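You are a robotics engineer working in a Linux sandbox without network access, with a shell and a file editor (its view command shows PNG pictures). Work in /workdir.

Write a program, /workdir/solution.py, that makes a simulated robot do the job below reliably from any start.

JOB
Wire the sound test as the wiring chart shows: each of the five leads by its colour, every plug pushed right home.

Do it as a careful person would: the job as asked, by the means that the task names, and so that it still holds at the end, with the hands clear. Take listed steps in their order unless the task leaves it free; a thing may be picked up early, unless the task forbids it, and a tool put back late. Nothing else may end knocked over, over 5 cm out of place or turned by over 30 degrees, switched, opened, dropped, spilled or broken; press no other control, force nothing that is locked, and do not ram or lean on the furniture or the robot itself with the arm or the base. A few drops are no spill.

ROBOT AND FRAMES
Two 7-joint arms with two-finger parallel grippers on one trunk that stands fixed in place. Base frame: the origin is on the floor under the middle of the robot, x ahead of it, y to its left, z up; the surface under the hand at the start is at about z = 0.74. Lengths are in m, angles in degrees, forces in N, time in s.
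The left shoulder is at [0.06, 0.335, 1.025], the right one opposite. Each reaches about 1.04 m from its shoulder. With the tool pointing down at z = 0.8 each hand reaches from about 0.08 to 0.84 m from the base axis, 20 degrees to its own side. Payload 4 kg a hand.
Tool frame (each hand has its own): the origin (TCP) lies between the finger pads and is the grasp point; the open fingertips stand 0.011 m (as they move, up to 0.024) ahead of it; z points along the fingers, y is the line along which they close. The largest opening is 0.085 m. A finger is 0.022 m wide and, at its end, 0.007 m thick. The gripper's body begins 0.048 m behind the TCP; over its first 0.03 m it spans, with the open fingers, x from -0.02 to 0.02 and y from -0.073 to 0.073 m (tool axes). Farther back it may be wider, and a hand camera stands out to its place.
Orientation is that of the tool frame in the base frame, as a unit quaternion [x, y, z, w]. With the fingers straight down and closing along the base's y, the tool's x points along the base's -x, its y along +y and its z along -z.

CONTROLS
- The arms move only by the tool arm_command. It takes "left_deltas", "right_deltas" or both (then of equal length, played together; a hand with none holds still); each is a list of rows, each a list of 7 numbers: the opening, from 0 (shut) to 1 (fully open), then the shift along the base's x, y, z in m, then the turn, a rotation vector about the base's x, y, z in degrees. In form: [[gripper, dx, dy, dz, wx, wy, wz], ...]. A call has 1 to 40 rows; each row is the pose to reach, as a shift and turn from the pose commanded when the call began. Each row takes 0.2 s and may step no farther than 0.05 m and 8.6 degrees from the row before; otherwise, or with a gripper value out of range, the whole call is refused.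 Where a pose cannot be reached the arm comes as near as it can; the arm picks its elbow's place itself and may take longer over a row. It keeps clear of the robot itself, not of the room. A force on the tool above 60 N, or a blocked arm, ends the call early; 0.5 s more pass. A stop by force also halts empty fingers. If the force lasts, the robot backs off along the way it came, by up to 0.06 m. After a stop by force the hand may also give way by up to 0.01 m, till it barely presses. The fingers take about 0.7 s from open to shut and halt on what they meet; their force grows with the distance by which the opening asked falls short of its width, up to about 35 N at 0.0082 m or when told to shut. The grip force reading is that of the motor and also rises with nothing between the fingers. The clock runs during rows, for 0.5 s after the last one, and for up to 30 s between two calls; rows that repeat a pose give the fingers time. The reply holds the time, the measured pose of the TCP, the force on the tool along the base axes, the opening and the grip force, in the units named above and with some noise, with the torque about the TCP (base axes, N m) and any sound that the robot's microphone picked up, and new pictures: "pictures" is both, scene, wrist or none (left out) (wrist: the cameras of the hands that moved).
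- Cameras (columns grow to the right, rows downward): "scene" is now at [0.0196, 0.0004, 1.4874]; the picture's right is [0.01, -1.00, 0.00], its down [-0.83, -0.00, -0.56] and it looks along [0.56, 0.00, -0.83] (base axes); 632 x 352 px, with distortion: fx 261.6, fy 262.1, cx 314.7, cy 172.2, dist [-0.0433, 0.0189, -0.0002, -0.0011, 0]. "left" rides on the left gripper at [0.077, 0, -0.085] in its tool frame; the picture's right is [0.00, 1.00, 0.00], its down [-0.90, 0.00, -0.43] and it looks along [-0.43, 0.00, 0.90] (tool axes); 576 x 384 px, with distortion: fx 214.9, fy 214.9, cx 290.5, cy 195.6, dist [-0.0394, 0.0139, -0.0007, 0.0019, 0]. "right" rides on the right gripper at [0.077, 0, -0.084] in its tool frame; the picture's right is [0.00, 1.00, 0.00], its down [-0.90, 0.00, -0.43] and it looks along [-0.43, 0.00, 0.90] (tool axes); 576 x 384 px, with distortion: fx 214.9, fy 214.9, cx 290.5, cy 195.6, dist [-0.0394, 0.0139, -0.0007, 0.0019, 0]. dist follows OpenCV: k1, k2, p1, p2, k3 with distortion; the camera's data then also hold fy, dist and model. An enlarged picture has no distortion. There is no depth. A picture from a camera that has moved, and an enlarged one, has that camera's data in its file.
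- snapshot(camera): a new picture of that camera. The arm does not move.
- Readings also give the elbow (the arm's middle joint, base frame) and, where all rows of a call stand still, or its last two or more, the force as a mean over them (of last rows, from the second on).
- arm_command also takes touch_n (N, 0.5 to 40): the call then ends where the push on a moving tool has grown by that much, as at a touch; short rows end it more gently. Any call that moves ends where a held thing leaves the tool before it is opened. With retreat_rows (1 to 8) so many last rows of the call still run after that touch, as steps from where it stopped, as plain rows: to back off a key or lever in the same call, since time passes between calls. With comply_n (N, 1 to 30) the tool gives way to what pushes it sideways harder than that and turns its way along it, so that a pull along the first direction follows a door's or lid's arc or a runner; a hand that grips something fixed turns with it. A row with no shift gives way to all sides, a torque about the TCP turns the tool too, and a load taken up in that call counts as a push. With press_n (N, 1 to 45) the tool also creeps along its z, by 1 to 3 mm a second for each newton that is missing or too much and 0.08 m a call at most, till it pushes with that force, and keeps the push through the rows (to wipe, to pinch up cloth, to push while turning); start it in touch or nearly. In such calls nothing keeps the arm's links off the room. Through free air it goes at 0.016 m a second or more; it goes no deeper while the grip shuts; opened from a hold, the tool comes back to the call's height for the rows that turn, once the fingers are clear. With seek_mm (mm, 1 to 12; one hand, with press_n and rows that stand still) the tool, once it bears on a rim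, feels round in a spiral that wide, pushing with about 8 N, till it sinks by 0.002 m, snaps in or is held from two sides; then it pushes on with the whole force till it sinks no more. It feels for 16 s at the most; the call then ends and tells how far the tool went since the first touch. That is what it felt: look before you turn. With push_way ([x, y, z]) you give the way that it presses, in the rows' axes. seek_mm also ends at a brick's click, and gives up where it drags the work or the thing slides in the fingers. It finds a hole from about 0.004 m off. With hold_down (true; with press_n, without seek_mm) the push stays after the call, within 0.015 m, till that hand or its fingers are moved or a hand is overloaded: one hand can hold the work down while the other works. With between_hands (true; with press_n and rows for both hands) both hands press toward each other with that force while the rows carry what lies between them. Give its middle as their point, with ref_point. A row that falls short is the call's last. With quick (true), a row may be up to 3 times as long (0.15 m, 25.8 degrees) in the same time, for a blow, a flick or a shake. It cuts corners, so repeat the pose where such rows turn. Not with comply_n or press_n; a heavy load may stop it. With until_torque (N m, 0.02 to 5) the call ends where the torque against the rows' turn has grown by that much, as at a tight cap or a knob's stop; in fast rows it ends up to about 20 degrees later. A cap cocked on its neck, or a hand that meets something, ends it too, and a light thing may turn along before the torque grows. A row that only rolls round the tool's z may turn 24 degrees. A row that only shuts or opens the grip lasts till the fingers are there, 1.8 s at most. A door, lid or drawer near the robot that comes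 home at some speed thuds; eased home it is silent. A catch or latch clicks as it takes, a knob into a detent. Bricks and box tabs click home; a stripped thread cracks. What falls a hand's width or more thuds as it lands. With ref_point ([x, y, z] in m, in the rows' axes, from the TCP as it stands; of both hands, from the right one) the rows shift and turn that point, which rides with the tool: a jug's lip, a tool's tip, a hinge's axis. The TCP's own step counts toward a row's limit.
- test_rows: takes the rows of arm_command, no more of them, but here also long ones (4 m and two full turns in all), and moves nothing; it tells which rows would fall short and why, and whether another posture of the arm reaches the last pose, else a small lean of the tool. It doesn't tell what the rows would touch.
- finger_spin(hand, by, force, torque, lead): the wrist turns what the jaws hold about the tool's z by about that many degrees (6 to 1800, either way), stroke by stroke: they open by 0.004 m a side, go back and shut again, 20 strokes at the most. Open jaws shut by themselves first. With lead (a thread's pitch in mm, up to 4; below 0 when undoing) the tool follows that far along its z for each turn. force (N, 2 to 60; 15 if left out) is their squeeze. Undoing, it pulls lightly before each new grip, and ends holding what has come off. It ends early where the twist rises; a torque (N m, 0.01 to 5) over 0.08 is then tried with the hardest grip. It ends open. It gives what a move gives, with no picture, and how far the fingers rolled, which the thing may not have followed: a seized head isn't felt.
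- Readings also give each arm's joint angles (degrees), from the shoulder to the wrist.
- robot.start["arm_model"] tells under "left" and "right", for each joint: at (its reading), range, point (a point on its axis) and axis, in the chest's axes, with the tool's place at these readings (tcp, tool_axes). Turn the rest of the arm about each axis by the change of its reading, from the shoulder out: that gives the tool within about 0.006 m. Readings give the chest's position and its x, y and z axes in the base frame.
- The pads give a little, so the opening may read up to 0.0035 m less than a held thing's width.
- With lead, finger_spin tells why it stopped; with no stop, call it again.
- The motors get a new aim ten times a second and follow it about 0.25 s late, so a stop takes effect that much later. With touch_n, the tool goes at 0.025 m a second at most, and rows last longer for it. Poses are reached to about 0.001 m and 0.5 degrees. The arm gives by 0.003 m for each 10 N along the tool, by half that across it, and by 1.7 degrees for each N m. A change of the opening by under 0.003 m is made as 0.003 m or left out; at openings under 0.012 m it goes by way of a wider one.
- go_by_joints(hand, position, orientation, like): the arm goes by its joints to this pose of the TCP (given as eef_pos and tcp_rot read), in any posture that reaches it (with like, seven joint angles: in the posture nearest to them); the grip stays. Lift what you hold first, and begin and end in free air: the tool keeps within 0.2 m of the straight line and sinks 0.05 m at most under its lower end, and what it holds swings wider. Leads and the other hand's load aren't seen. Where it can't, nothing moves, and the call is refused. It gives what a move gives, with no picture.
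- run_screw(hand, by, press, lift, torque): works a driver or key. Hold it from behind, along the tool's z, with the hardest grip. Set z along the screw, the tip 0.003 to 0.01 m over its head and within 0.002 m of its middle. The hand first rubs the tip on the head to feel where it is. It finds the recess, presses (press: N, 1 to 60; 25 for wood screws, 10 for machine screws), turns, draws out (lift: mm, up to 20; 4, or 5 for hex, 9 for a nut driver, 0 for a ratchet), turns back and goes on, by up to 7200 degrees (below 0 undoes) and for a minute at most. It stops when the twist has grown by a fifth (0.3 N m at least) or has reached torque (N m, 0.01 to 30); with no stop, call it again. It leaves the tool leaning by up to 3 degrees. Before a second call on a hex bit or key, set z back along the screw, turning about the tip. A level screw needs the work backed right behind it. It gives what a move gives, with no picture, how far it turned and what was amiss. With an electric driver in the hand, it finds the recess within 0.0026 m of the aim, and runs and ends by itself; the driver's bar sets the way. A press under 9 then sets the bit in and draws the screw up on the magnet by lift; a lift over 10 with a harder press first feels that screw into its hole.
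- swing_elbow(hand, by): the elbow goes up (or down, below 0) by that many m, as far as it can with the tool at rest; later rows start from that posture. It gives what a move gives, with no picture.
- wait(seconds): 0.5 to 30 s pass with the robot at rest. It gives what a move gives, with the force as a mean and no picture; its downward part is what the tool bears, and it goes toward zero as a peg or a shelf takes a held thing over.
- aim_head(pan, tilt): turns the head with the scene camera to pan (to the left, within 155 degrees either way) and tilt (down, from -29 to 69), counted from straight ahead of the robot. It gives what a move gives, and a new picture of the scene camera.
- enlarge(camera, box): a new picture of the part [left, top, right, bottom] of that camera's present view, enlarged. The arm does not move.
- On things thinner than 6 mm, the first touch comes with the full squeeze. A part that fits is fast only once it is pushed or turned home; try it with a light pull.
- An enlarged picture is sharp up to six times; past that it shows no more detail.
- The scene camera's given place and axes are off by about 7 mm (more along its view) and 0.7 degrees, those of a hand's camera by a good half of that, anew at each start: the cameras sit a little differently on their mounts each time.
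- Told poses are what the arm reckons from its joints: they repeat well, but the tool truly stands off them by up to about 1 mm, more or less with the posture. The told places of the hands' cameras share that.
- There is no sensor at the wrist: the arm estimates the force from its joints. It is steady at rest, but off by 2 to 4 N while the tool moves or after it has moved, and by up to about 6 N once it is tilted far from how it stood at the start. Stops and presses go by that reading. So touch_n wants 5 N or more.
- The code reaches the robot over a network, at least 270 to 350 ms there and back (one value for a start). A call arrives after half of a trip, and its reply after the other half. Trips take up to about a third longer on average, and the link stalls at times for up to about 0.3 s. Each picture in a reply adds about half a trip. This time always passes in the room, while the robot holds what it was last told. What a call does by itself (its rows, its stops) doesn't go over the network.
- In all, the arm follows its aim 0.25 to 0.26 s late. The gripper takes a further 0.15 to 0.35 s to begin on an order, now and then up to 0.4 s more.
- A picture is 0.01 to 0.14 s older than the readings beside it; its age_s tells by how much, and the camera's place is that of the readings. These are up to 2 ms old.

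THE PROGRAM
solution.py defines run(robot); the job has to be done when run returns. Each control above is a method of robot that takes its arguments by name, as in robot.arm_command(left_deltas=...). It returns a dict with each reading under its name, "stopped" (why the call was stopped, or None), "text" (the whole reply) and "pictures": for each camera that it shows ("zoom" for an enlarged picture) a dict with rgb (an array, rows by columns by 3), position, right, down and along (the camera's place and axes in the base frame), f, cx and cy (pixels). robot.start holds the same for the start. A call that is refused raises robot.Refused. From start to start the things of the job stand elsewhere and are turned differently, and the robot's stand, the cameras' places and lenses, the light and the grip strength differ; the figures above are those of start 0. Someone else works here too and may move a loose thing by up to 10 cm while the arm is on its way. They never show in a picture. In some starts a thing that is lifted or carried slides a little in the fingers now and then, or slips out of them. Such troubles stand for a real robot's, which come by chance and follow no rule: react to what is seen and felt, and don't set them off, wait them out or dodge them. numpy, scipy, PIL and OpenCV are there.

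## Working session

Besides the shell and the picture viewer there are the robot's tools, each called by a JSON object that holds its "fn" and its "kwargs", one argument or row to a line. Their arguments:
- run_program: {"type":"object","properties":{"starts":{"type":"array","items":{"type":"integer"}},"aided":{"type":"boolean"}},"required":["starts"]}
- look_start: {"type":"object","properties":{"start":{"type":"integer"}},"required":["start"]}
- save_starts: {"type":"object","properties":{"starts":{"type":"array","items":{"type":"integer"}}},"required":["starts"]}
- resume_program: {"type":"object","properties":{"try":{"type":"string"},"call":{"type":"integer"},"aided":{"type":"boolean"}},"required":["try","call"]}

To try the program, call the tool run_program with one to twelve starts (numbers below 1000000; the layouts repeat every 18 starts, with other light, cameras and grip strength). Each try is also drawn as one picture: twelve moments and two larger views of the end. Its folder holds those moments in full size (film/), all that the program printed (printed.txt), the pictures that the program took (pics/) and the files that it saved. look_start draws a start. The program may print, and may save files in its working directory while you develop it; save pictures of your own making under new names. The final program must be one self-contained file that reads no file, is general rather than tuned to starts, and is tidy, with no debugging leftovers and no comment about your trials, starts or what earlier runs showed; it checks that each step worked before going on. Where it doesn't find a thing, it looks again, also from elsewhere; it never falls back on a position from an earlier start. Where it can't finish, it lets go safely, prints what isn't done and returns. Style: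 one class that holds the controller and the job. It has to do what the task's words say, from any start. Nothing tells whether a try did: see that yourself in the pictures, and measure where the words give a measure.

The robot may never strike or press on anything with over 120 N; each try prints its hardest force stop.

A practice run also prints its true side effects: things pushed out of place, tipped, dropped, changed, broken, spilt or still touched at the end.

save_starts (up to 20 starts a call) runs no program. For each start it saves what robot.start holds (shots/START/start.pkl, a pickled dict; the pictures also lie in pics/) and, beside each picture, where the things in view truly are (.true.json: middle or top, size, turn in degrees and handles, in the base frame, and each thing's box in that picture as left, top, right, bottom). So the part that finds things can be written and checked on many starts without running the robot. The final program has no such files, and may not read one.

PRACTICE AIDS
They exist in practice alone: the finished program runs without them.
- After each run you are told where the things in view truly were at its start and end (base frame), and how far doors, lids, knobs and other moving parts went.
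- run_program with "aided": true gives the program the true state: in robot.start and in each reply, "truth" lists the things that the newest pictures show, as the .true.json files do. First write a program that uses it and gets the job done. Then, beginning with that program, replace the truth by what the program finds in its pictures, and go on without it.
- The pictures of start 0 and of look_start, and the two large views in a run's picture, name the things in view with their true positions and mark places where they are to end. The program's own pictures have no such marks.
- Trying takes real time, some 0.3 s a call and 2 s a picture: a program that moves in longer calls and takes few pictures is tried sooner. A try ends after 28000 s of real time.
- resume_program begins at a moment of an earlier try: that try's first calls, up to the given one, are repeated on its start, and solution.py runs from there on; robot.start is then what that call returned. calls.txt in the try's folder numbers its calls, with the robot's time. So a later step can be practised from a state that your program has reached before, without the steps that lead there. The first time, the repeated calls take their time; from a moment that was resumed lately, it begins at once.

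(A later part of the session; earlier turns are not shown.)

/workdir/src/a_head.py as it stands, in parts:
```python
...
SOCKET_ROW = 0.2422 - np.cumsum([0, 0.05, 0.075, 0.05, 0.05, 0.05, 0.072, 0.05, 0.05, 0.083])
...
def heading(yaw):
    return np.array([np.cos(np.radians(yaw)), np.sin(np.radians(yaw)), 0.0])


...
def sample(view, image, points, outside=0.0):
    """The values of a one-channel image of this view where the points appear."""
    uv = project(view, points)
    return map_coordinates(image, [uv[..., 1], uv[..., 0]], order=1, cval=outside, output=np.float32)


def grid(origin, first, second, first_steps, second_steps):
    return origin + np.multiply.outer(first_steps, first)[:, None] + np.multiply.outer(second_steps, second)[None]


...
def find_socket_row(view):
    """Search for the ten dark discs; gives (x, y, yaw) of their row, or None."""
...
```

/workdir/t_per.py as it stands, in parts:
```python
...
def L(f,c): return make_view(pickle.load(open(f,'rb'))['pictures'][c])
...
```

```bash
cd /workdir && ls && cat src/a_head.py
```

```text
base.py
cam.py
lib1.py
mont.py
pics
pk.py
runs
shots
solution.py
src
start0
t_cal.py
t_per.py
t_row.py
tmp
"""Wire the sound test: read the chart, then seat each plug in its socket."""
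import itertools
from types import SimpleNamespace

import cv2
import numpy as np
from scipy.ndimage import gaussian_filter1d, map_coordinates
from scipy.optimize import least_squares
from scipy.spatial.transform import Rotation

UP = np.array([0.0, 0.0, 1.0])
HANDS = ("left", "right")
SIDE = {"left": 1, "right": -1}

# The bench and the instruments (m).
BENCH = 0.74
SOCKET_HEIGHT = 0.04
SOCKET_RADIUS = 0.009
SOCKET_ROW = 0.2422 - np.cumsum([0, 0.05, 0.075, 0.05, 0.05, 0.05, 0.072, 0.05, 0.05, 0.083])

# A plug: half its body's length and width, its boot and its pin (m).
HALF_LENGTH = 0.015
HALF_WIDTH = 0.0068
CORNER = 0.002
BOOT_LENGTH = 0.010
BOOT_RADII = (0.0045, 0.0028)
CORD_RADIUS = 0.002
PIN = {"red": 0.016, "black": 0.016, "yellow": 0.014, "blue": 0.014, "green": 0.014}

# The leads' colours as (log red/green, log blue/green) against a grey ground.
CHROMA = {"red": (1.15, -0.1), "yellow": (0.24, -1.35), "green": (-0.85, -0.6), "blue": (-0.42, 0.5)}
COLOURS = tuple(PIN)

# The gripper: how far its shut fingertips reach past the TCP, half a finger's width and its thickness (m).
FINGERTIP = 0.024
FINGER_HALF = 0.011
FINGER_THICK = 0.0073
FULL_OPENING = 0.085
CAMERA_IN_TOOL = np.array([0.077, 0.0, -0.085])


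# ---------------------------------------------------------------- geometry

def turn(axes, *degrees):
    return Rotation.from_euler(axes, degrees if len(degrees) > 1 else degrees[0], degrees=True).as_matrix()


def heading(yaw):
    return np.array([np.cos(np.radians(yaw)), np.sin(np.radians(yaw)), 0.0])


def yaw_of(vector):
    return float(np.degrees(np.arctan2(vector[1], vector[0])))


def wrap(degrees):
    return (degrees + 180) % 360 - 180


def unit(vectors):
    return vectors / np.linalg.norm(vectors, axis=-1, keepdims=True)


def tool_axes(yaw, pitch):
    """The tool pointing down and leaning by pitch toward the heading yaw, its camera behind it."""
    return turn("ZY", yaw, -pitch) @ np.diag([-1.0, 1.0, -1.0])


# ---------------------------------------------------------------- cameras

def make_view(picture):
    u, _, vt = np.linalg.svd(np.array([picture["right"], picture["down"], picture["along"]], float))
    return SimpleNamespace(
        rgb=np.asarray(picture["rgb"]), origin=np.array(picture["position"], float), axes=u @ vt,
        focal=np.array([picture["f"], picture.get("fy", picture["f"])], float),
        centre=np.array([picture["cx"], picture["cy"]], float),
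        dist=np.array(picture.get("dist", np.zeros(5)), float))


def remounted(view, mount):
    """The view with its camera shifted by mount[:3] and turned by mount[3:], both in its own axes."""
    return SimpleNamespace(**{**vars(view), "origin": view.origin + view.axes.T @ mount[:3],
                              "axes": Rotation.from_rotvec(mount[3:]).as_matrix() @ view.axes})


def project(view, points):
    q = (np.asarray(points, float) - view.origin) @ view.axes.T
    depth = np.maximum(q[..., 2], 1e-3)
    x, y = np.clip(q[..., 0] / depth, -2.5, 2.5), np.clip(q[..., 1] / depth, -2.5, 2.5)
    k1, k2, p1, p2, k3 = view.dist
    r2 = x * x + y * y
    k = 1 + r2 * (k1 + r2 * (k2 + r2 * k3))
    u = x * k + 2 * p1 * x * y + p2 * (r2 + 2 * x * x)
    v = y * k + p1 * (r2 + 2 * y * y) + 2 * p2 * x * y
    return np.stack([u, v], -1) * view.focal + view.centre


def in_picture(view, points):
    uv = project(view, points)
    return ((uv >= 0) & (uv <= np.array(view.rgb.shape[1::-1]) - 1)).all(-1)


def sample(view, image, points, outside=0.0):
    """The values of a one-channel image of this view where the points appear."""
    uv = project(view, points)
    return map_coordinates(image, [uv[..., 1], uv[..., 0]], order=1, cval=outside, output=np.float32)


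def grid(origin, first, second, first_steps, second_steps):
    return origin + np.multiply.outer(first_steps, first)[:, None] + np.multiply.outer(second_steps, second)[None]


# ---------------------------------------------------------------- colours

def add_colour_maps(view, ground, near):
    """Give the view a map from 0 to 1 for each colour, judged against the grey at the points ground."""
    logs = np.log(cv2.GaussianBlur(view.rgb.astype(np.float32), (0, 0), 0.7) + 6)
    ground = ground[in_picture(view, ground)]
    greys = np.stack([sample(view, logs[..., k], ground) for k in range(3)], -1) if len(ground) else logs.reshape(-1, 3)
    brightness = greys.mean(1)
    logs -= np.median(greys[brightness >= np.percentile(brightness, 35)], 0)
    a, b = logs[..., 0] - logs[..., 1], logs[..., 2] - logs[..., 1]
    view.maps = {}
    for colour, (ca, cb) in CHROMA.items():
        along, across = (a * ca + b * cb) / (ca * ca + cb * cb), np.abs(a * cb - b * ca) / (ca * ca + cb * cb)
        view.maps[colour] = np.clip((along - np.clip(2 * across - 0.6 * along, 0, None) - 0.15) / 0.6, 0, 1)
    size = int(0.028 * view.focal[0] / np.linalg.norm(near - view.origin)) | 1
    light = logs.max(2)
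    ground_light = cv2.morphologyEx(np.minimum(light, 0.1), cv2.MORPH_CLOSE, np.ones((size, size), np.uint8))
    dark = np.clip((ground_light - light - 0.25) / 0.55, 0, 1)
    view.maps["black"] = dark * np.clip((0.45 - np.hypot(a, b)) / 0.2, 0, 1)
    view.light = light
    return view


# ---------------------------------------------------------------- sockets and chart

def row_points(x, y, yaw):
    return np.array([x, y, BENCH + SOCKET_HEIGHT]) + np.outer(SOCKET_ROW, heading(yaw + 90))


def find_socket_row(view):
    """Search for the ten dark discs; gives (x, y, yaw) of their row, or None."""
    step = 0.002
    xs, ys = np.arange(0.38, 0.9, step), np.arange(-0.64, 0.64, step)
    points = grid(UP * (BENCH + SOCKET_HEIGHT), heading(0), heading(90), xs, ys)
    green = cv2.GaussianBlur(np.log(view.rgb[..., 1].astype(np.float32) + 8), (0, 0), 0.6)
    inner = np.mean([sample(view, green, points + [0, 0.005 * np.cos(a), 0.005 * np.sin(a)], 9.0)
                     for a in np.arange(6) * np.pi / 3], 0)
    outer = np.min([sample(view, green, points + [0, 0.015 * np.cos(a), -0.017 * np.sin(a)])
                    for a in np.arange(5) * np.pi / 4], 0)
    contrast = np.clip(outer - inner, -0.2, 0.5)
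    best, row = 0.27, None
    for yaw in np.arange(-25, 25.1, 0.5):
        shifts = np.outer(SOCKET_ROW, heading(yaw + 90)) / step
        score = np.mean([cv2.warpAffine(contrast, np.float32([[1, 0, -dy], [0, 1, -dx]]), contrast.shape[::-1],
                                        borderValue=-0.2) for dx, dy, _ in shifts], 0)
        i, j = np.unravel_index(score.argmax(), score.shape)
        if score[i, j] > best:
            best, row = score[i, j], (xs[i], ys[j], yaw)
    return row


def find_disc(view, guess, left, search):
    """The middle of the socket disc near guess, as a point in the upright plane through guess, or None."""
    if not in_picture(view, grid(guess, left, UP, [-0.012, 0.012], [-0.012, 0.012])).all():
        return None
    step = 0.0004
    half, reach = int((search + 0.015) / step), int(0.0125 / step)
    steps = np.arange(-half, half + 1) * step
    patch = sample(view, view.rgb[..., 1], grid(guess, UP, left, steps, steps))
    radius = np.hypot(*np.mgrid[-reach:reach + 1, -reach:reach + 1]) * step
    match = cv2.matchTemplate(np.log(patch + 8), np.float32(radius > SOCKET_RADIUS), cv2.TM_CCOEFF_NORMED,
                              mask=np.float32((radius > 0.004) & (radius < 0.0125)))
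    _, likeness, _, corner = cv2.minMaxLoc(np.nan_to_num(match, posinf=0, neginf=0))
    middle = np.array(corner, float) + reach
    angles = np.arange(60) * np.pi / 30
    spokes = np.c_[np.cos(angles), np.sin(angles)]
    radii = np.arange(SOCKET_RADIUS - 0.0028, SOCKET_RADIUS + 0.0029, 0.0001) / step
    design = np.c_[np.ones(60), spokes]
    for _ in range(2):
        at = middle + spokes[:, None] * radii[:, None]
        slope = gaussian_filter1d(map_coordinates(patch, [at[..., 1], at[..., 0]], order=1, mode="nearest"),
                                  4, axis=1, order=1, mode="nearest")
        peak = np.clip(slope - 0.5 * slope.max(1, keepdims=True), 0, None) ** 2
        edge = (peak * radii).sum(1) / (peak.sum(1) + 1e-9)
        weight = np.ones(60)
        for _ in range(8):
            circle = np.linalg.lstsq(design * weight[:, None], edge * weight, rcond=None)[0]
            miss = (edge - design @ circle) * step
            weight = 1 / (1 + (miss / 0.0003) ** 2)
        middle += circle[1:]
    if likeness < 0.75 or (np.abs(miss) < 0.0005).mean() < 0.7:
        return None
    return guess + (middle - half) @ np.array([left, UP]) * step


def fit_mount(views, row, row_known=False):
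    """Fit how a camera sits on its mount, and the sockets' places, to the discs in its views.

    Gives the mount, the sockets, how often each was seen and the mean miss (m); or None.
    """
    mount, sockets, left = np.zeros(6), row_points(*row), heading(row[2] + 90)
    origins, axes = np.array([v.origin for v in views]), np.array([v.axes for v in views])
    unknowns = np.zeros(40)
    row_spread = np.array([0.0003, 0.0003, 0.0003, 0.05] if row_known else [0.03, 0.03, 0.005, 3.0])
    spread = np.r_[[0.006] * 3, [0.009] * 3, row_spread, [0.0002 if row_known else 0.001] * 30]

    def places(values):
        shifted = row_points(row[0] + values[6], row[1] + values[7], row[2] + values[9])
        return shifted + UP * values[8] + values[10:].reshape(10, 3)

    for search in (0.02, 0.008, 0.003):
        seen = []
        for k, view in enumerate(remounted(v, mount) for v in views):
            for i, socket in enumerate(sockets):
                if row_known or np.linalg.norm(socket - view.origin) < 0.34:
                    disc = find_disc(view, socket, left, search)
                    if disc is not None:
                        seen.append((k, i, view.axes @ unit(disc - view.origin)))
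        if len(seen) < 6:
            return None
        ks, which, rays = (np.array(column) for column in zip(*seen))

        def misses(values):
            q = np.einsum("nij,nj->ni", axes[ks], places(values)[which] - origins[ks]) - values[:3]
            return np.cross(Rotation.from_rotvec(values[3:6]).apply(q), rays)

        def costs(scaled):
            miss = misses(scaled * spread) / 0.0003
            return np.r_[(miss / (1 + (miss ** 2).sum(1, keepdims=True)) ** 0.25).ravel(), scaled]

        unknowns = least_squares(costs, unknowns / spread).x * spread
        mount, sockets = unknowns[:6], places(unknowns)
    return mount, sockets, np.bincount(which, minlength=10), np.linalg.norm(misses(unknowns), axis=1).mean()


def read_chart(view):
    """The colours of the chart's ten dots from left to right, or None."""
    logs = np.log(cv2.GaussianBlur(view.rgb.astype(np.float32), (0, 0), 0.8) + 6)
    paper = logs.reshape(-1, 3)[logs.min(2).ravel() >= np.percentile(logs.min(2), 85)]
    logs -= np.median(paper, 0)
    scale = view.focal[0] / 1000
    ink = cv2.morphologyEx(logs.min(2), cv2.MORPH_BLACKHAT, np.ones((int(25 * scale) | 1,) * 2, np.uint8))
    disc = cv2.getStructuringElement(cv2.MORPH_ELLIPSE, (int(9 * scale) | 1,) * 2)
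    _, _, stats, middles = cv2.connectedComponentsWithStats(cv2.morphologyEx(np.uint8(ink > 0.4), cv2.MORPH_OPEN, disc))
    dots = middles[1:][stats[1:, 2:4].max(1) < 26 * scale]
    dots = dots[np.argsort(dots[:, 0])]
    for first, last in itertools.combinations(range(len(dots)), 2):
        span = dots[last] - dots[first]
        between = dots[first:last + 1]
        line = between[np.abs((between - dots[first]) @ unit(np.array([-span[1], span[0]]))) < 4 * scale]
        if len(line) != 10 or np.diff(line[:, 0]).max() > 3 * np.diff(line[:, 0]).min():
            continue
        chart = []
        for u, v in line.round().astype(int):
            red, green, blue = logs[v - 1:v + 2, u - 1:u + 2].mean((0, 1))
            chroma = np.array([red - green, blue - green])
            if np.linalg.norm(chroma) < 0.3:
                chart.append("black")
            else:
                chart.append(max(CHROMA, key=lambda colour: unit(np.array(CHROMA[colour])) @ chroma))
        if all(chart.count(colour) == 2 for colour in COLOURS):
            return chart
    return None


# ---------------------------------------------------------------- plugs

def plug_outline(eye):
    """Points on a plug's outline seen from eye and their outward normals, in the plug's own axes.

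    Also gives the part that each belongs to: 0 the body, 1 the boot, 2 the cord.
    """
    look = unit(-eye)
    first = unit(np.cross(look, [1.0, 0.01, 0.0]))
    angles = np.linspace(0, 2 * np.pi, 144, endpoint=False)
    rays = np.outer(np.cos(angles), first) + np.outer(np.sin(angles), np.cross(look, first))
    core = np.array([HALF_LENGTH, HALF_WIDTH, HALF_WIDTH]) - CORNER
    corners = np.array(list(itertools.product((-1, 1), repeat=3))) * core
    balls = (corners[:, None] + CORNER * rays).reshape(-1, 3)
    plane = np.array([first, np.cross(look, first)])

    def flat(points):
        return (points - eye) @ plane.T / ((points - eye) @ look)[:, None]

    hull = balls[cv2.convexHull(np.float32(flat(balls) * 1000), returnPoints=False)[:, 0]]
    hull = np.vstack([hull, hull[:1]])
    run = np.r_[0, np.cumsum(np.linalg.norm(np.diff(hull, axis=0), axis=1))]
    at = np.linspace(0, run[-1], 60, endpoint=False)
    body, ahead, behind = (np.stack([np.interp((at + d) % run[-1], run, hull[:, k]) for k in range(3)], 1)
                           for d in (0, 0.0004, -0.0004))
    normals = unit(np.cross(ahead - behind, body - eye))
    normals *= np.sign((normals * body).sum(1, keepdims=True))
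    back = np.linspace(0.001, BOOT_LENGTH + 0.005, 11)
    radii = np.where(back < BOOT_LENGTH, np.interp(back, [0, BOOT_LENGTH], BOOT_RADII), CORD_RADIUS)
    spine = np.outer(-HALF_LENGTH - back, [1, 0, 0])
    tail = np.vstack([spine + np.outer(radii, first), spine - np.outer(radii, first)])
    beside_body = np.array([cv2.pointPolygonTest(np.float32(flat(hull) * 1000), tuple(map(float, p)), False) < 0
                            for p in flat(tail) * 1000])
    beside_boot = (body[:, 0] > -HALF_LENGTH + CORNER + 1e-4) | (np.abs(body @ first) > BOOT_RADII[0] + 0.0006)
    keep = np.r_[beside_boot, beside_body]
    part = np.r_[np.zeros(len(body), int), np.tile(1 + (back >= BOOT_LENGTH), 2)]
    return (np.vstack([body, tail])[keep], np.vstack([normals, np.repeat([first, -first], len(back), 0)])[keep],
            part[keep])


def search_plugs(view, colour, points, allowed, count):
    """Search a level grid of points for lying plugs; gives up to count of (likeness, middle, yaw), best first."""
    image = view.maps[colour]
    step = np.linalg.norm(points[0, 1] - points[0, 0])
    thick = cv2.blur(sample(view, image, points), (int(0.01 / step) | 1,) * 2) * allowed
    found = []
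    for _ in range(count + 6):
        i, j = np.unravel_index(thick.argmax(), thick.shape)
        if thick[i, j] < 0.4:
            break
        near = np.linalg.norm(points - points[i, j], axis=2) < 0.014
        middles, best = points[near], (0.0,)
        for yaw in range(-180, 180, 8):
            axes = turn("z", yaw)
            rim, normals, part = plug_outline(axes.T @ (view.origin - points[i, j]))
            inner = np.where(part[:, None] == 0, rim - 0.002 * normals, rim * [1, 0, 0])
            contrast = (sample(view, image, middles[:, None] + inner @ axes.T)
                        - sample(view, image, middles[:, None] + (rim + 0.003 * normals) @ axes.T))
            likeness = 0.7 * contrast[:, part == 0].mean(1) + 0.3 * contrast[:, part > 0].mean(1)
            if likeness.max() > best[0]:
                best = (float(likeness.max()), middles[likeness.argmax()], float(yaw))
        thick[near] = 0
        if best[0] > 0.35:
            local = (points - best[1]) @ turn("z", best[2])
            thick[(np.abs(local[..., 0] + 0.003) < 0.024) & (np.abs(local[..., 1]) < 0.009)] = 0
            found.append(best)
    kept = []
    for plug in sorted(found, key=lambda p: -p[0]):
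        if all(np.linalg.norm(plug[1] - other[1]) > 0.013 for other in kept):
            kept.append(plug)
    return kept[:count]


def fit_plug(views, colour, middle, axes, spread, visible=None):
    """Fit a plug's outline to the views. spread is how far it may shift along and turn about its axes (m, degrees).

    Gives its middle, its axes and the share of the outline that matches.
    """
    spread = np.array(spread, float)
    scaled = np.zeros(6)

    def pose(values):
        change = values * spread
        return middle + axes @ change[:3], axes @ Rotation.from_rotvec(change[3:], degrees=True).as_matrix()

    for reach in (0.005, 0.003, 0.002, 0.0012, 0.0012):
        now, frame = pose(scaled)
        edges = []
        for view in views:
            rim, normals, _ = plug_outline(frame.T @ (view.origin - now))
            if visible is not None:
                keep = visible(view, now + rim @ frame.T, normals @ frame.T)
                rim, normals = rim[keep], normals[keep]
            points, outward = now + rim @ frame.T, normals @ frame.T
            offsets = np.arange(-reach - 0.0008, reach + 0.00081, 0.0001)
            across = points[:, None] + offsets[:, None] * outward[:, None]
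            profile = sample(view, view.maps[colour], across)
            if colour == "black":
                profile = np.clip(profile.max(1, keepdims=True) * 1.5, 0, 1) * -np.exp(sample(view, view.light, across)) * 1.5
            drop = -gaussian_filter1d(profile, 3, axis=1, order=1, mode="nearest")[:, 8:-8]
            offsets = offsets[8:-8]
            top = (drop * np.exp(-0.5 * (offsets / reach) ** 2)).argmax(1)
            strength = drop[np.arange(len(top)), top]
            peak = np.clip(drop - 0.5 * strength[:, None], 0, None) * (np.abs(offsets - offsets[top, None]) < 0.0008)
            offset = (peak * offsets).sum(1) / (peak.sum(1) + 1e-9)
            edges.append((rim, points + offset[:, None] * outward, outward, np.clip(strength / 0.025, 0, 1)))
        rim, targets, outward, weight = (np.concatenate(column) for column in zip(*edges))

        def misses(values):
            at, frame = pose(values)
            return ((at + rim @ frame.T - targets) * outward).sum(1)

        def costs(values):
            miss = misses(values) / (reach / 5)
            return np.r_[weight * np.sign(miss) * np.sqrt(np.log1p(miss ** 2)), values]

        scaled = least_squares(costs, scaled, max_nfev=30).x
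    return (*pose(scaled), float(((np.abs(misses(scaled)) < 0.0006) * weight).mean()))
```

```bash
cd /workdir && cat base.py && cat t_per.py && cat solution.py | tail -150 && cat pk.py mont.py
```

```text
import numpy as np, cv2, pickle, time
from scipy.spatial.transform import Rotation as Rot

DOWN = np.array([[-1.,0,0],[0,1,0],[0,0,-1]])
def tool_rot(yaw=0., pitch=0.):
    return Rot.from_euler('z', yaw, degrees=True).as_matrix() @ Rot.from_euler('y', -pitch, degrees=True).as_matrix() @ DOWN

class Base:
    def __init__(s, robot):
        s.r = robot; s.last = robot.start
        s.cmd = {h: (np.array(s.last[h+'_eef_pos'], float), Rot.from_quat(s.last[h+'_tcp_rot']).as_matrix()) for h in ('left','right')}
        s.grip = {h: min(1, s.last[h+'_finger_gap']/0.085) for h in ('left','right')}
        s.n = 0
    def pose(s, h):
        return np.array(s.last[h+'_eef_pos'], float), Rot.from_quat(s.last[h+'_tcp_rot']).as_matrix()
    def rows(s, h, way, step=0.04, turn=7.5):
        p0, R0 = s.cmd[h]; p, R = p0, R0; out = []
        for (q, Q, g) in way:
            q = np.array(q, float)
            rv = Rot.from_matrix(Q @ R.T).as_rotvec()
            n = max(1, int(np.ceil(max(np.linalg.norm(q-p)/step, np.degrees(np.linalg.norm(rv))/turn))))
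            for i in range(1, n+1):
                pi = p + (q-p)*i/n; Ri = Rot.from_rotvec(rv*i/n).as_matrix() @ R
                out.append([float(g)] + list(map(float, pi-p0)) + list(map(float, Rot.from_matrix(Ri @ R0.T).as_rotvec(degrees=True))))
            p, R = q, Q
        return out
    def go(s, h, p, R=None, g=None, step=0.04, hold=0, **kw):
        R = s.cmd[h][1] if R is None else R
        g = s.grip[h] if g is None else g
        rows = s.rows(h, [(p, R, g)]*(1+hold), step)
        s.last = s.r.arm_command(**{h+'_deltas': rows}, **kw)
        s.grip[h] = g
        if s.last['stopped'] or 'press_n' in kw:
            print('  stopped', s.last['stopped']); s.cmd[h] = s.pose(h)
        else: s.cmd[h] = (np.array(p, float), R)
        return s.last
    def save(s, name, rep):
        pickle.dump({k: v for k, v in rep.items()}, open(name+'.pkl', 'wb'))
exec(open('src/a_head.py').read())
import pickle,glob,json,time,sys
np.set_printoptions(precision=1,suppress=True,linewidth=200)
def L(f,c): return make_view(pickle.load(open(f,'rb'))['pictures'][c])
def truth(s):
    out=[]
    for t in json.load(open(f'shots/{s}/pics/000_scene.true.json'))['things']:
        if 'plug' in t['name']:
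            c=t['name'].split()[0]; y=t['yaw']+90; out.append((c,np.array(t['centre'])-heading(y)*(PIN[c]-.01)/2,y))
    return out
if __name__=='__main__':
  for s in range(18):
    d=glob.glob(f'runs/00[34]_start{s}')[0]; t0=time.time()
    v=L(d+'/instr.pkl','zoom'); row=find_socket_row(L(d+'/full.pkl','scene'))
    ch=read_chart(v)
    tr=np.array([round((row[0]-.022)/.05)*.05+.022, round((row[1]-.029)/.05)*.05+.029,0])
    v=L(d+'/table.pkl','zoom')
    v0=L(d+'/instr.pkl','zoom'); r0=find_socket_row(v0); sh=np.r_[tr[:2]-r0[:2],0]
    fm=fit_mount([SimpleNamespace(**{**vars(v0),'origin':v0.origin+sh})],tr,True)
    v.origin=v.origin+sh
    if fm is not None: v=remounted(v,fm[0])
    pts=grid(np.array([tr[0],tr[1],0.7468]),-heading(0),heading(90),np.arange(.015,.3,.002),np.arange(-.42,.32,.002))
    add_colour_maps(v,pts[::4,::4].reshape(-1,3),pts[50,200])
    e=[];lk=[];extra=[]
    for c in COLOURS:
        f=search_plugs(v,c,pts,1,4)
        extra+=[(c,round(p[0],2)) for p in f[2:]]
        for l,m,y in f[:2]:
            b=min([t for t in truth(s) if t[0]==c],key=lambda t:np.linalg.norm(t[1]-m)); e.append([*(m-b[1])[:2]*1000,wrap(y-b[2])]); lk.append(l)
    e=np.array(e)
    print(s,np.round(row,3).tolist(),''.join(c[:3]+' ' for c in ch) if ch else None,fm and (fm[2].sum(),round(fm[3]*1000,2)),len(e),np.abs(e).max(0),round(min(lk),2),extra,round(time.time()-t0,1))
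        return np.stack([u*s.K[0,0]+s.K[0,2], v*s.K[1,1]+s.K[1,2]],-1).reshape(P.shape[:-1]+(2,))
    def ray(s, uv):
        n = cv2.undistortPoints(np.array(uv,float).reshape(-1,1,2), s.K, s.d).reshape(-1,2)
        d = np.c_[n, np.ones(len(n))]@s.R
        return (d/np.linalg.norm(d,axis=1,keepdims=True)).reshape(np.shape(uv)[:-1]+(3,))
    def onz(s, uv, z):
        d = s.ray(uv); return s.o + d*((z-s.o[2])/d[...,2])[...,None]
    def warp(s, o, ex, ey, w, h):
        P = np.array(o)+np.arange(w)[None,:,None]*np.array(ex)+np.arange(h)[:,None,None]*np.array(ey)
        m = s.px(P).astype(np.float32)
        return cv2.remap(s.rgb, m[...,0], m[...,1], cv2.INTER_CUBIC)
def tri(cams, uvs):
    A = np.zeros((3,3)); b = np.zeros(3)
    for c,uv in zip(cams,uvs):
        d = c.ray(uv); M = np.eye(3)-np.outer(d,d); A += M; b += M@c.o
    return np.linalg.solve(A,b)
def load(f, cam):
    return Cam(pickle.load(open(f,'rb'))['pictures'][cam])
def loadpng(f):
    p = json.load(open(f.replace('.png','.json'))); p['rgb'] = cv2.imread(f)[...,::-1].copy(); return Cam(p)
OFF = -np.array([0,.05,.122,.172,.222,.272,.344,.394,.444,.526])
def find_row(c, z=0.78):
    res=0.002; xs=np.arange(0.40,0.90,res); ys=np.arange(-0.62,0.62,res)
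    X,Y=np.meshgrid(xs,ys,indexing='ij'); P=np.stack([X,Y,np.full_like(X,z)],-1)
    L=cv2.GaussianBlur(np.log(c.rgb.astype(np.float32)+8),(0,0),0.6)
    def smp(off):
        m=c.px(P+off).astype(np.float32); return cv2.remap(L,m[...,0],m[...,1],cv2.INTER_LINEAR,borderMode=cv2.BORDER_REPLICATE)
    inn=np.mean([smp([0,.005*np.cos(a),.005*np.sin(a)]) for a in np.arange(6)*np.pi/3],0)
    out=np.array([smp([0,.015*np.cos(a),-.017*np.sin(a)]) for a in np.arange(5)*np.pi/4])
    dark=np.clip(out[...,1].min(0)-inn[...,1],-.2,.5)
    best=(-9,)
    for yaw in np.arange(-20,20.1,0.5):
        a=np.radians(yaw); S=0
        for o in OFF-OFF.mean():
            M=np.float32([[1,0,o*np.cos(a)/res],[0,1,-o*np.sin(a)/res]])
            S=S+cv2.warpAffine(dark,M,dark.shape[::-1],flags=cv2.INTER_LINEAR|cv2.WARP_INVERSE_MAP,borderValue=-.2)
        i,j=np.unravel_index(S.argmax(),S.shape)
        if S[i,j]/10>best[0]: best=(S[i,j]/10,xs[i],ys[j],yaw)
    return best
from scipy.optimize import least_squares
from scipy.spatial.transform import Rotation as Rot
from scipy.ndimage import map_coordinates, gaussian_filter, gaussian_filter1d
OFF = -np.array([0,.05,.125,.175,.225,.275,.347,.397,.447,.530])
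def disc(c, P, lat, search=0.010):
    res=0.0004; n=int((search+0.015)/res); up=np.array([0,0,1.])
    q=(P-c.o)@c.R.T
    if q[2]<0.05: return None
    uv=c.px(P+np.array([[0,a*.012,b*.012] for a in(-1,1) for b in(-1,1)])); h,w=c.rgb.shape[:2]
    if uv.min()<0 or uv[:,0].max()>w-1 or uv[:,1].max()>h-1: return None
    G=c.warp(P-n*res*(lat+up),lat*res,up*res,2*n+1,2*n+1)[...,1].astype(np.float32)
    L=np.log(G+8)
    k=int(0.0125/res); r=np.hypot(*np.mgrid[-k:k+1,-k:k+1])*res
    T=(r>0.009).astype(np.float32); M=((r>0.004)&(r<0.0125)).astype(np.float32)
    S=np.nan_to_num(cv2.matchTemplate(L,T,cv2.TM_CCOEFF_NORMED,mask=M),posinf=0,neginf=0)
    _,sc,_,loc=cv2.minMaxLoc(S); ctr=np.array(loc,float)+k
    ang=np.arange(60)*np.pi/30; D=np.c_[np.cos(ang),np.sin(ang)]; rs=np.arange(0.0062,0.0119,0.0001)/res
    for it in range(2):
        pts=ctr+D[:,None]*rs[:,None]
        prof=map_coordinates(G,[pts[...,1],pts[...,0]],order=1,mode='nearest')
        g=gaussian_filter1d(prof,4,axis=1,order=1,mode='nearest')
        w=np.clip(g-0.5*g.max(1,keepdims=True),0,None)**2
        rr=(w*rs).sum(1)/(w.sum(1)+1e-9)
        A=np.c_[np.ones(60),D]; W=np.ones(60)
        for _ in range(8):
            x=np.linalg.lstsq(A*W[:,None],rr*W,rcond=None)[0]; e=(rr-A@x)*res; W=1/(1+(e/0.0003)**2)
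        ctr=ctr+x[1:]
    good=(np.abs(e)<0.0005).mean()
    return P+(ctr-n)@np.array([lat,up])*res, sc, good, x[0]*res
def corr(c, x):
    import copy; d=copy.copy(c); d.o=c.o+c.R.T@x[:3]; d.R=Rot.from_rotvec(x[3:]).as_matrix()@c.R; return d
def calib(cams, S0, verbose=False):
    x=np.zeros(6); S=S0.copy(); lat=np.array([0,1.,0])
    for it in range(2):
        obs=[]
        for k,c in enumerate(cams):
            cc=corr(c,x)
            for i in range(10):
                if np.linalg.norm(S[i]-c.o)>0.34: continue
                d=disc(cc,S[i],lat,0.014 if it==0 else 0.004)
                if d is None: continue
                if verbose and it==1: print(k,i,np.round((d[0]-S[i])*1000,2),np.round(d[1:3],2),round(d[3]*1000,2))
                if d[1]>0.75 and d[2]>0.75: obs.append((k,i,cc.ray(cc.px(d[0]))@cc.R.T))
        ks=np.array([o[0] for o in obs]); ii=np.array([o[1] for o in obs]); rays=np.array([o[2] for o in obs])
        O=np.array([c.o for c in cams])[ks]; R=np.array([c.R for c in cams])[ks]
        def f(v):
            q=np.einsum('nij,nj->ni',R,v[6:].reshape(10,3)[ii]-O)-v[:3]
            q=q@Rot.from_rotvec(v[3:6]).as_matrix().T
            return np.r_[(np.cross(q,rays)/0.0002).ravel(), v[:3]/0.003, v[3:6]/0.007,(v[6:]-S0.ravel())/0.02]
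        r=least_squares(f,np.r_[x,S.ravel()],loss='soft_l1',x_scale=0.001); x=r.x[:6]; S=r.x[6:].reshape(10,3)
    return x,S,np.sqrt((r.fun[:len(obs)*3]**2).sum()/len(obs))*.2,np.bincount(ii,minlength=10)

LOG=open('log.txt','w')
def log(*a): print(*a,file=LOG,flush=True)
def box(cam, P):
    uv = cam.px(np.array(P)); h, w = cam.rgb.shape[:2]
    return [int(max(0,uv[:,0].min())), int(max(0,uv[:,1].min())), int(min(w,uv[:,0].max())), int(min(h,uv[:,1].max()))]
def brief(r,h):
    extra=[l for l in r['text'].split('\n') if not l.startswith(('left','right','chest','head','t:'))]
    return f"t {r['t']} p {r[h+'_eef_pos']} q {r[h+'_tcp_rot']} F {r[h+'_force']} gap {r[h+'_finger_gap']} gf {r[h+'_grasp_force']} {extra}"
def run(robot):
    b = Base(robot)
    park = {'left': np.array([0.36,0.40,1.0]), 'right': np.array([0.36,-0.40,1.0])}
    for h in park: b.go(h, park[h], tool_rot())
    r = robot.aim_head(pan=0, tilt=50); c = Cam(r['pictures']['scene']); truth=r['truth']
    sc, x0, y0, yaw = find_row(c)
    S0=np.c_[np.full(10,x0),y0+OFF-OFF.mean(),np.full(10,.78)]
    h='left'; sg=1; cams=[]
    T = np.array([x0, y0+sg*0.11, 0.78])
    for k,(yw, pt, roll, d, z, dy) in enumerate([(0,15,0,.10,.86,0),(0,15,0,.06,.81,0),(35,20,0,.11,.83,0),(-35,5,0,.11,.83,0),(0,30,0,.08,.83,0)]):
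        yw*=sg
        hd = np.array([np.cos(np.radians(yw)), np.sin(np.radians(yw)), 0])
        p = T - d*hd; p[2] = z; p[1]+=dy*sg
        r = b.go(h, p, tool_rot(yw, pt), pictures='wrist', hold=2); cams.append(Cam(r['pictures'][h]))
    x,S,rms,cnt=calib(cams,S0); log(x,S,rms); pickle.dump((x,S),open('cal.pkl','wb'))
    PT=15
    for n,(name,k,sock,mode) in enumerate([('black plug',1,2,'steps'),('black plug',0,1,'seek'),('blue plug',0,5,'steps'),('red plug',0,0,'off')]):
        pl=sorted([t for t in truth if t['name']==name],key=lambda t:-t['centre'][1])[k]; log(pl)
        pin=0.016 if name[:3] in('red','bla') else 0.014
        yw=pl['yaw']+90; u=np.array([np.cos(np.radians(yw)),np.sin(np.radians(yw)),0])
        B=np.array(pl['centre'])-u*(pin-0.010)/2; B[2]=0.7468
        R=tool_rot(yw,PT); tz=0.7415+0.024*np.cos(np.radians(PT))+0.011*np.sin(np.radians(PT))
        G=B-0.002*u; p=G-R[:,2]*(tz-G[2])/np.cos(np.radians(PT))
        r=b.go(h,p+[0,0,0.035],R,g=0.35,pictures='wrist',hold=2); b.save(f'{n}hover',r)
        r=b.go(h,p,R,touch_n=10,pictures='wrist'); log('down',p,brief(r,h)); b.save(f'{n}down',r)
        r=b.go(h,p,R,g=0,pictures='wrist'); log('shut',brief(r,h)); b.save(f'{n}shut',r)
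        r=robot.enlarge(camera=h,box=[218,195,362,291]); b.save(f'{n}shutz',r)
        tip=R.T@(B+u*(0.015+pin)-p)
        r=b.go(h,p+[0,0,0.05],R); log('lift',brief(r,h))
        R=tool_rot(0,PT); at=S[sock]-R@tip
        r=b.go(h,at+[-0.015,0,0.01],R,step=0.02)
        r=b.go(h,at+[-0.008,0,0],R,hold=2,pictures='both'); log('front',at,brief(r,h)); b.save(f'{n}front',r); log([t for t in r['truth'] if t['name']==name])
        r=robot.enlarge(camera=h,box=[218,205,362,301]); b.save(f'{n}frontz',r)
        if mode=='steps':
            for d in (-2,1,4,7,10,12,14,16,18,20):
                if d>pin*1000+4: break
                r=b.go(h,at+[d/1000,0,0],R,hold=3); log('in',d,np.round((r[h+'_eef_pos']-at)*1000,1),brief(r,h))
        else:
            r=b.go(h,at+[-0.002,0.002*(mode=='off'),0.002*(mode=='off')],R)
            r=robot.arm_command(left_deltas=[[0]*7]*5,press_n=20,seek_mm=5,push_way=[1,0,0]); b.last=r; b.cmd[h]=b.pose(h)
            log('seek',np.round((r[h+'_eef_pos']-at)*1000,1),brief(r,h))
            r=robot.wait(seconds=0.5); b.last=r; log('wait',np.round((r[h+'_eef_pos']-at)*1000,1),brief(r,h))
        r=robot.enlarge(camera=h,box=[218,205,362,301]); b.save(f'{n}inz',r)
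        p=b.pose(h)[0]
        for d in (0,1,2):
            r=b.go(h,p-[d/1000,0,0],R,hold=3); log('pull',d,np.round((r[h+'_eef_pos']-at)*1000,1),brief(r,h))
        r=b.go(h,b.cmd[h][0],R,g=0.33); log('open',brief(r,h))
        r=b.go(h,b.cmd[h][0]+[-0.01,0,0.04],R,pictures='both'); b.save(f'{n}after',r); log([t for t in r['truth'] if t['name']==name])
        truth=r['truth']
    b.go(h, park[h], tool_rot())
    r = robot.enlarge(camera='scene', box=box(c, [[0.3,-0.42,0.74],[0.3,0.42,0.74],[0.75,0,0.78]])); b.save('table', r)
import sys,pickle,cv2,numpy as np
# pk.py out cols scale dir name[:cam]...   (hand pictures are turned upright)
out,cols,sc,d=sys.argv[1],int(sys.argv[2]),float(sys.argv[3]),sys.argv[4]
ims=[]
for n in sys.argv[5:]:
    n,_,cam=n.partition(':'); P=pickle.load(open(f'{d}/{n}.pkl','rb'))['pictures']
    cam=cam or [k for k in P if k!='scene' or len(P)==1][0]; p=P[cam]; im=p['rgb'][...,::-1]
    if p['position'][2]<1.35: im=im[::-1,::-1]
    im=cv2.resize(im,None,fx=sc,fy=sc,interpolation=cv2.INTER_CUBIC if sc>1 else cv2.INTER_AREA); cv2.putText(im,n,(4,14),0,0.5,(0,255,255),1); ims.append(im)
H=max(i.shape[0] for i in ims);W=max(i.shape[1] for i in ims)
M=np.zeros(((len(ims)+cols-1)//cols*H,cols*W,3),np.uint8)
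for k,i in enumerate(ims): M[k//cols*H:k//cols*H+i.shape[0],k%cols*W:k%cols*W+i.shape[1]]=i
cv2.imwrite(out,M)
import sys,cv2,numpy as np
# usage: mont.py out cols scale [r] files...
out,cols,sc=sys.argv[1],int(sys.argv[2]),float(sys.argv[3]); fs=sys.argv[4:]
rot=False
if fs[0]=='r': rot=True; fs=fs[1:]
ims=[]
for f in fs:
    im=cv2.imread(f)
    if rot: im=im[::-1,::-1].copy()
    im=cv2.resize(im,None,fx=sc,fy=sc,interpolation=cv2.INTER_CUBIC if sc>1 else cv2.INTER_AREA)
    cv2.putText(im,'/'.join(f.split('/')[-3:]).replace('/pics',''),(4,14),0,0.45,(0,255,255),1); ims.append(im)
H=max(i.shape[0] for i in ims);W=max(i.shape[1] for i in ims)
rows=(len(ims)+cols-1)//cols
M=np.zeros((rows*H,cols*W,3),np.uint8)
for k,i in enumerate(ims): M[k//cols*H:k//cols*H+i.shape[0],k%cols*W:k%cols*W+i.shape[1]]=i
cv2.imwrite(out,M)
```

View /workdir/start0/pics/000_scene.png

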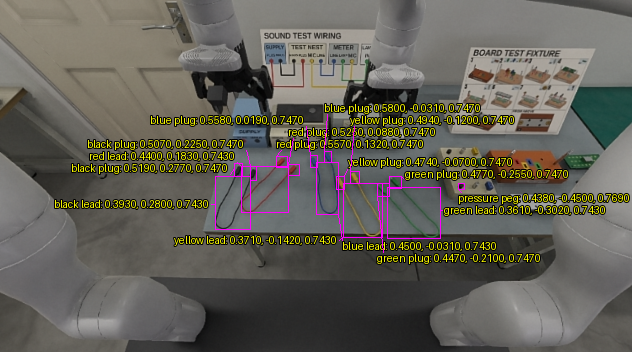

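```bash
cd /workdir && cat > t_top.py <<'E'
exec(open('t_per.py').read().split("if __name__")[0])
ims=[]
for s in range(18):
    d=glob.glob(f'runs/00[34]_start{s}')[0]
    row=find_socket_row(L(d+'/full.pkl','scene'))
    v=L(d+'/table.pkl','zoom')
    pts=grid(np.array([row[0],row[1],0.745]),-heading(0),-heading(90),np.arange(-.03,.33,.001),np.arange(-.34,.44,.001))
    im=np.stack([sample(v,v.rgb[...,k],pts) for k in (2,1,0)],-1).astype(np.uint8).copy()
    ch='red black black red yellow blue blue green yellow green'.split()
    C={'red':(0,0,255),'black':(0,0,0),'yellow':(0,255,255),'blue':(255,0,0),'green':(0,200,0)}
    for o,c in zip(SOCKET_ROW,ch): 
        u=int((.34-o)*1000); cv2.rectangle(im,(u-7,8),(u+7,30),C[c],-1)
    cv2.putText(im,str(s),(5,20),0,.7,(255,0,255),2)
    ims.append(im)
for k in range(3):
    cv2.imwrite(f'tmp/top{k}.png',np.vstack([np.hstack(ims[6*k+2*j:6*k+2*j+2]) for j in range(3)]))
E
python3 t_top.py
```

```text
(no output)
```

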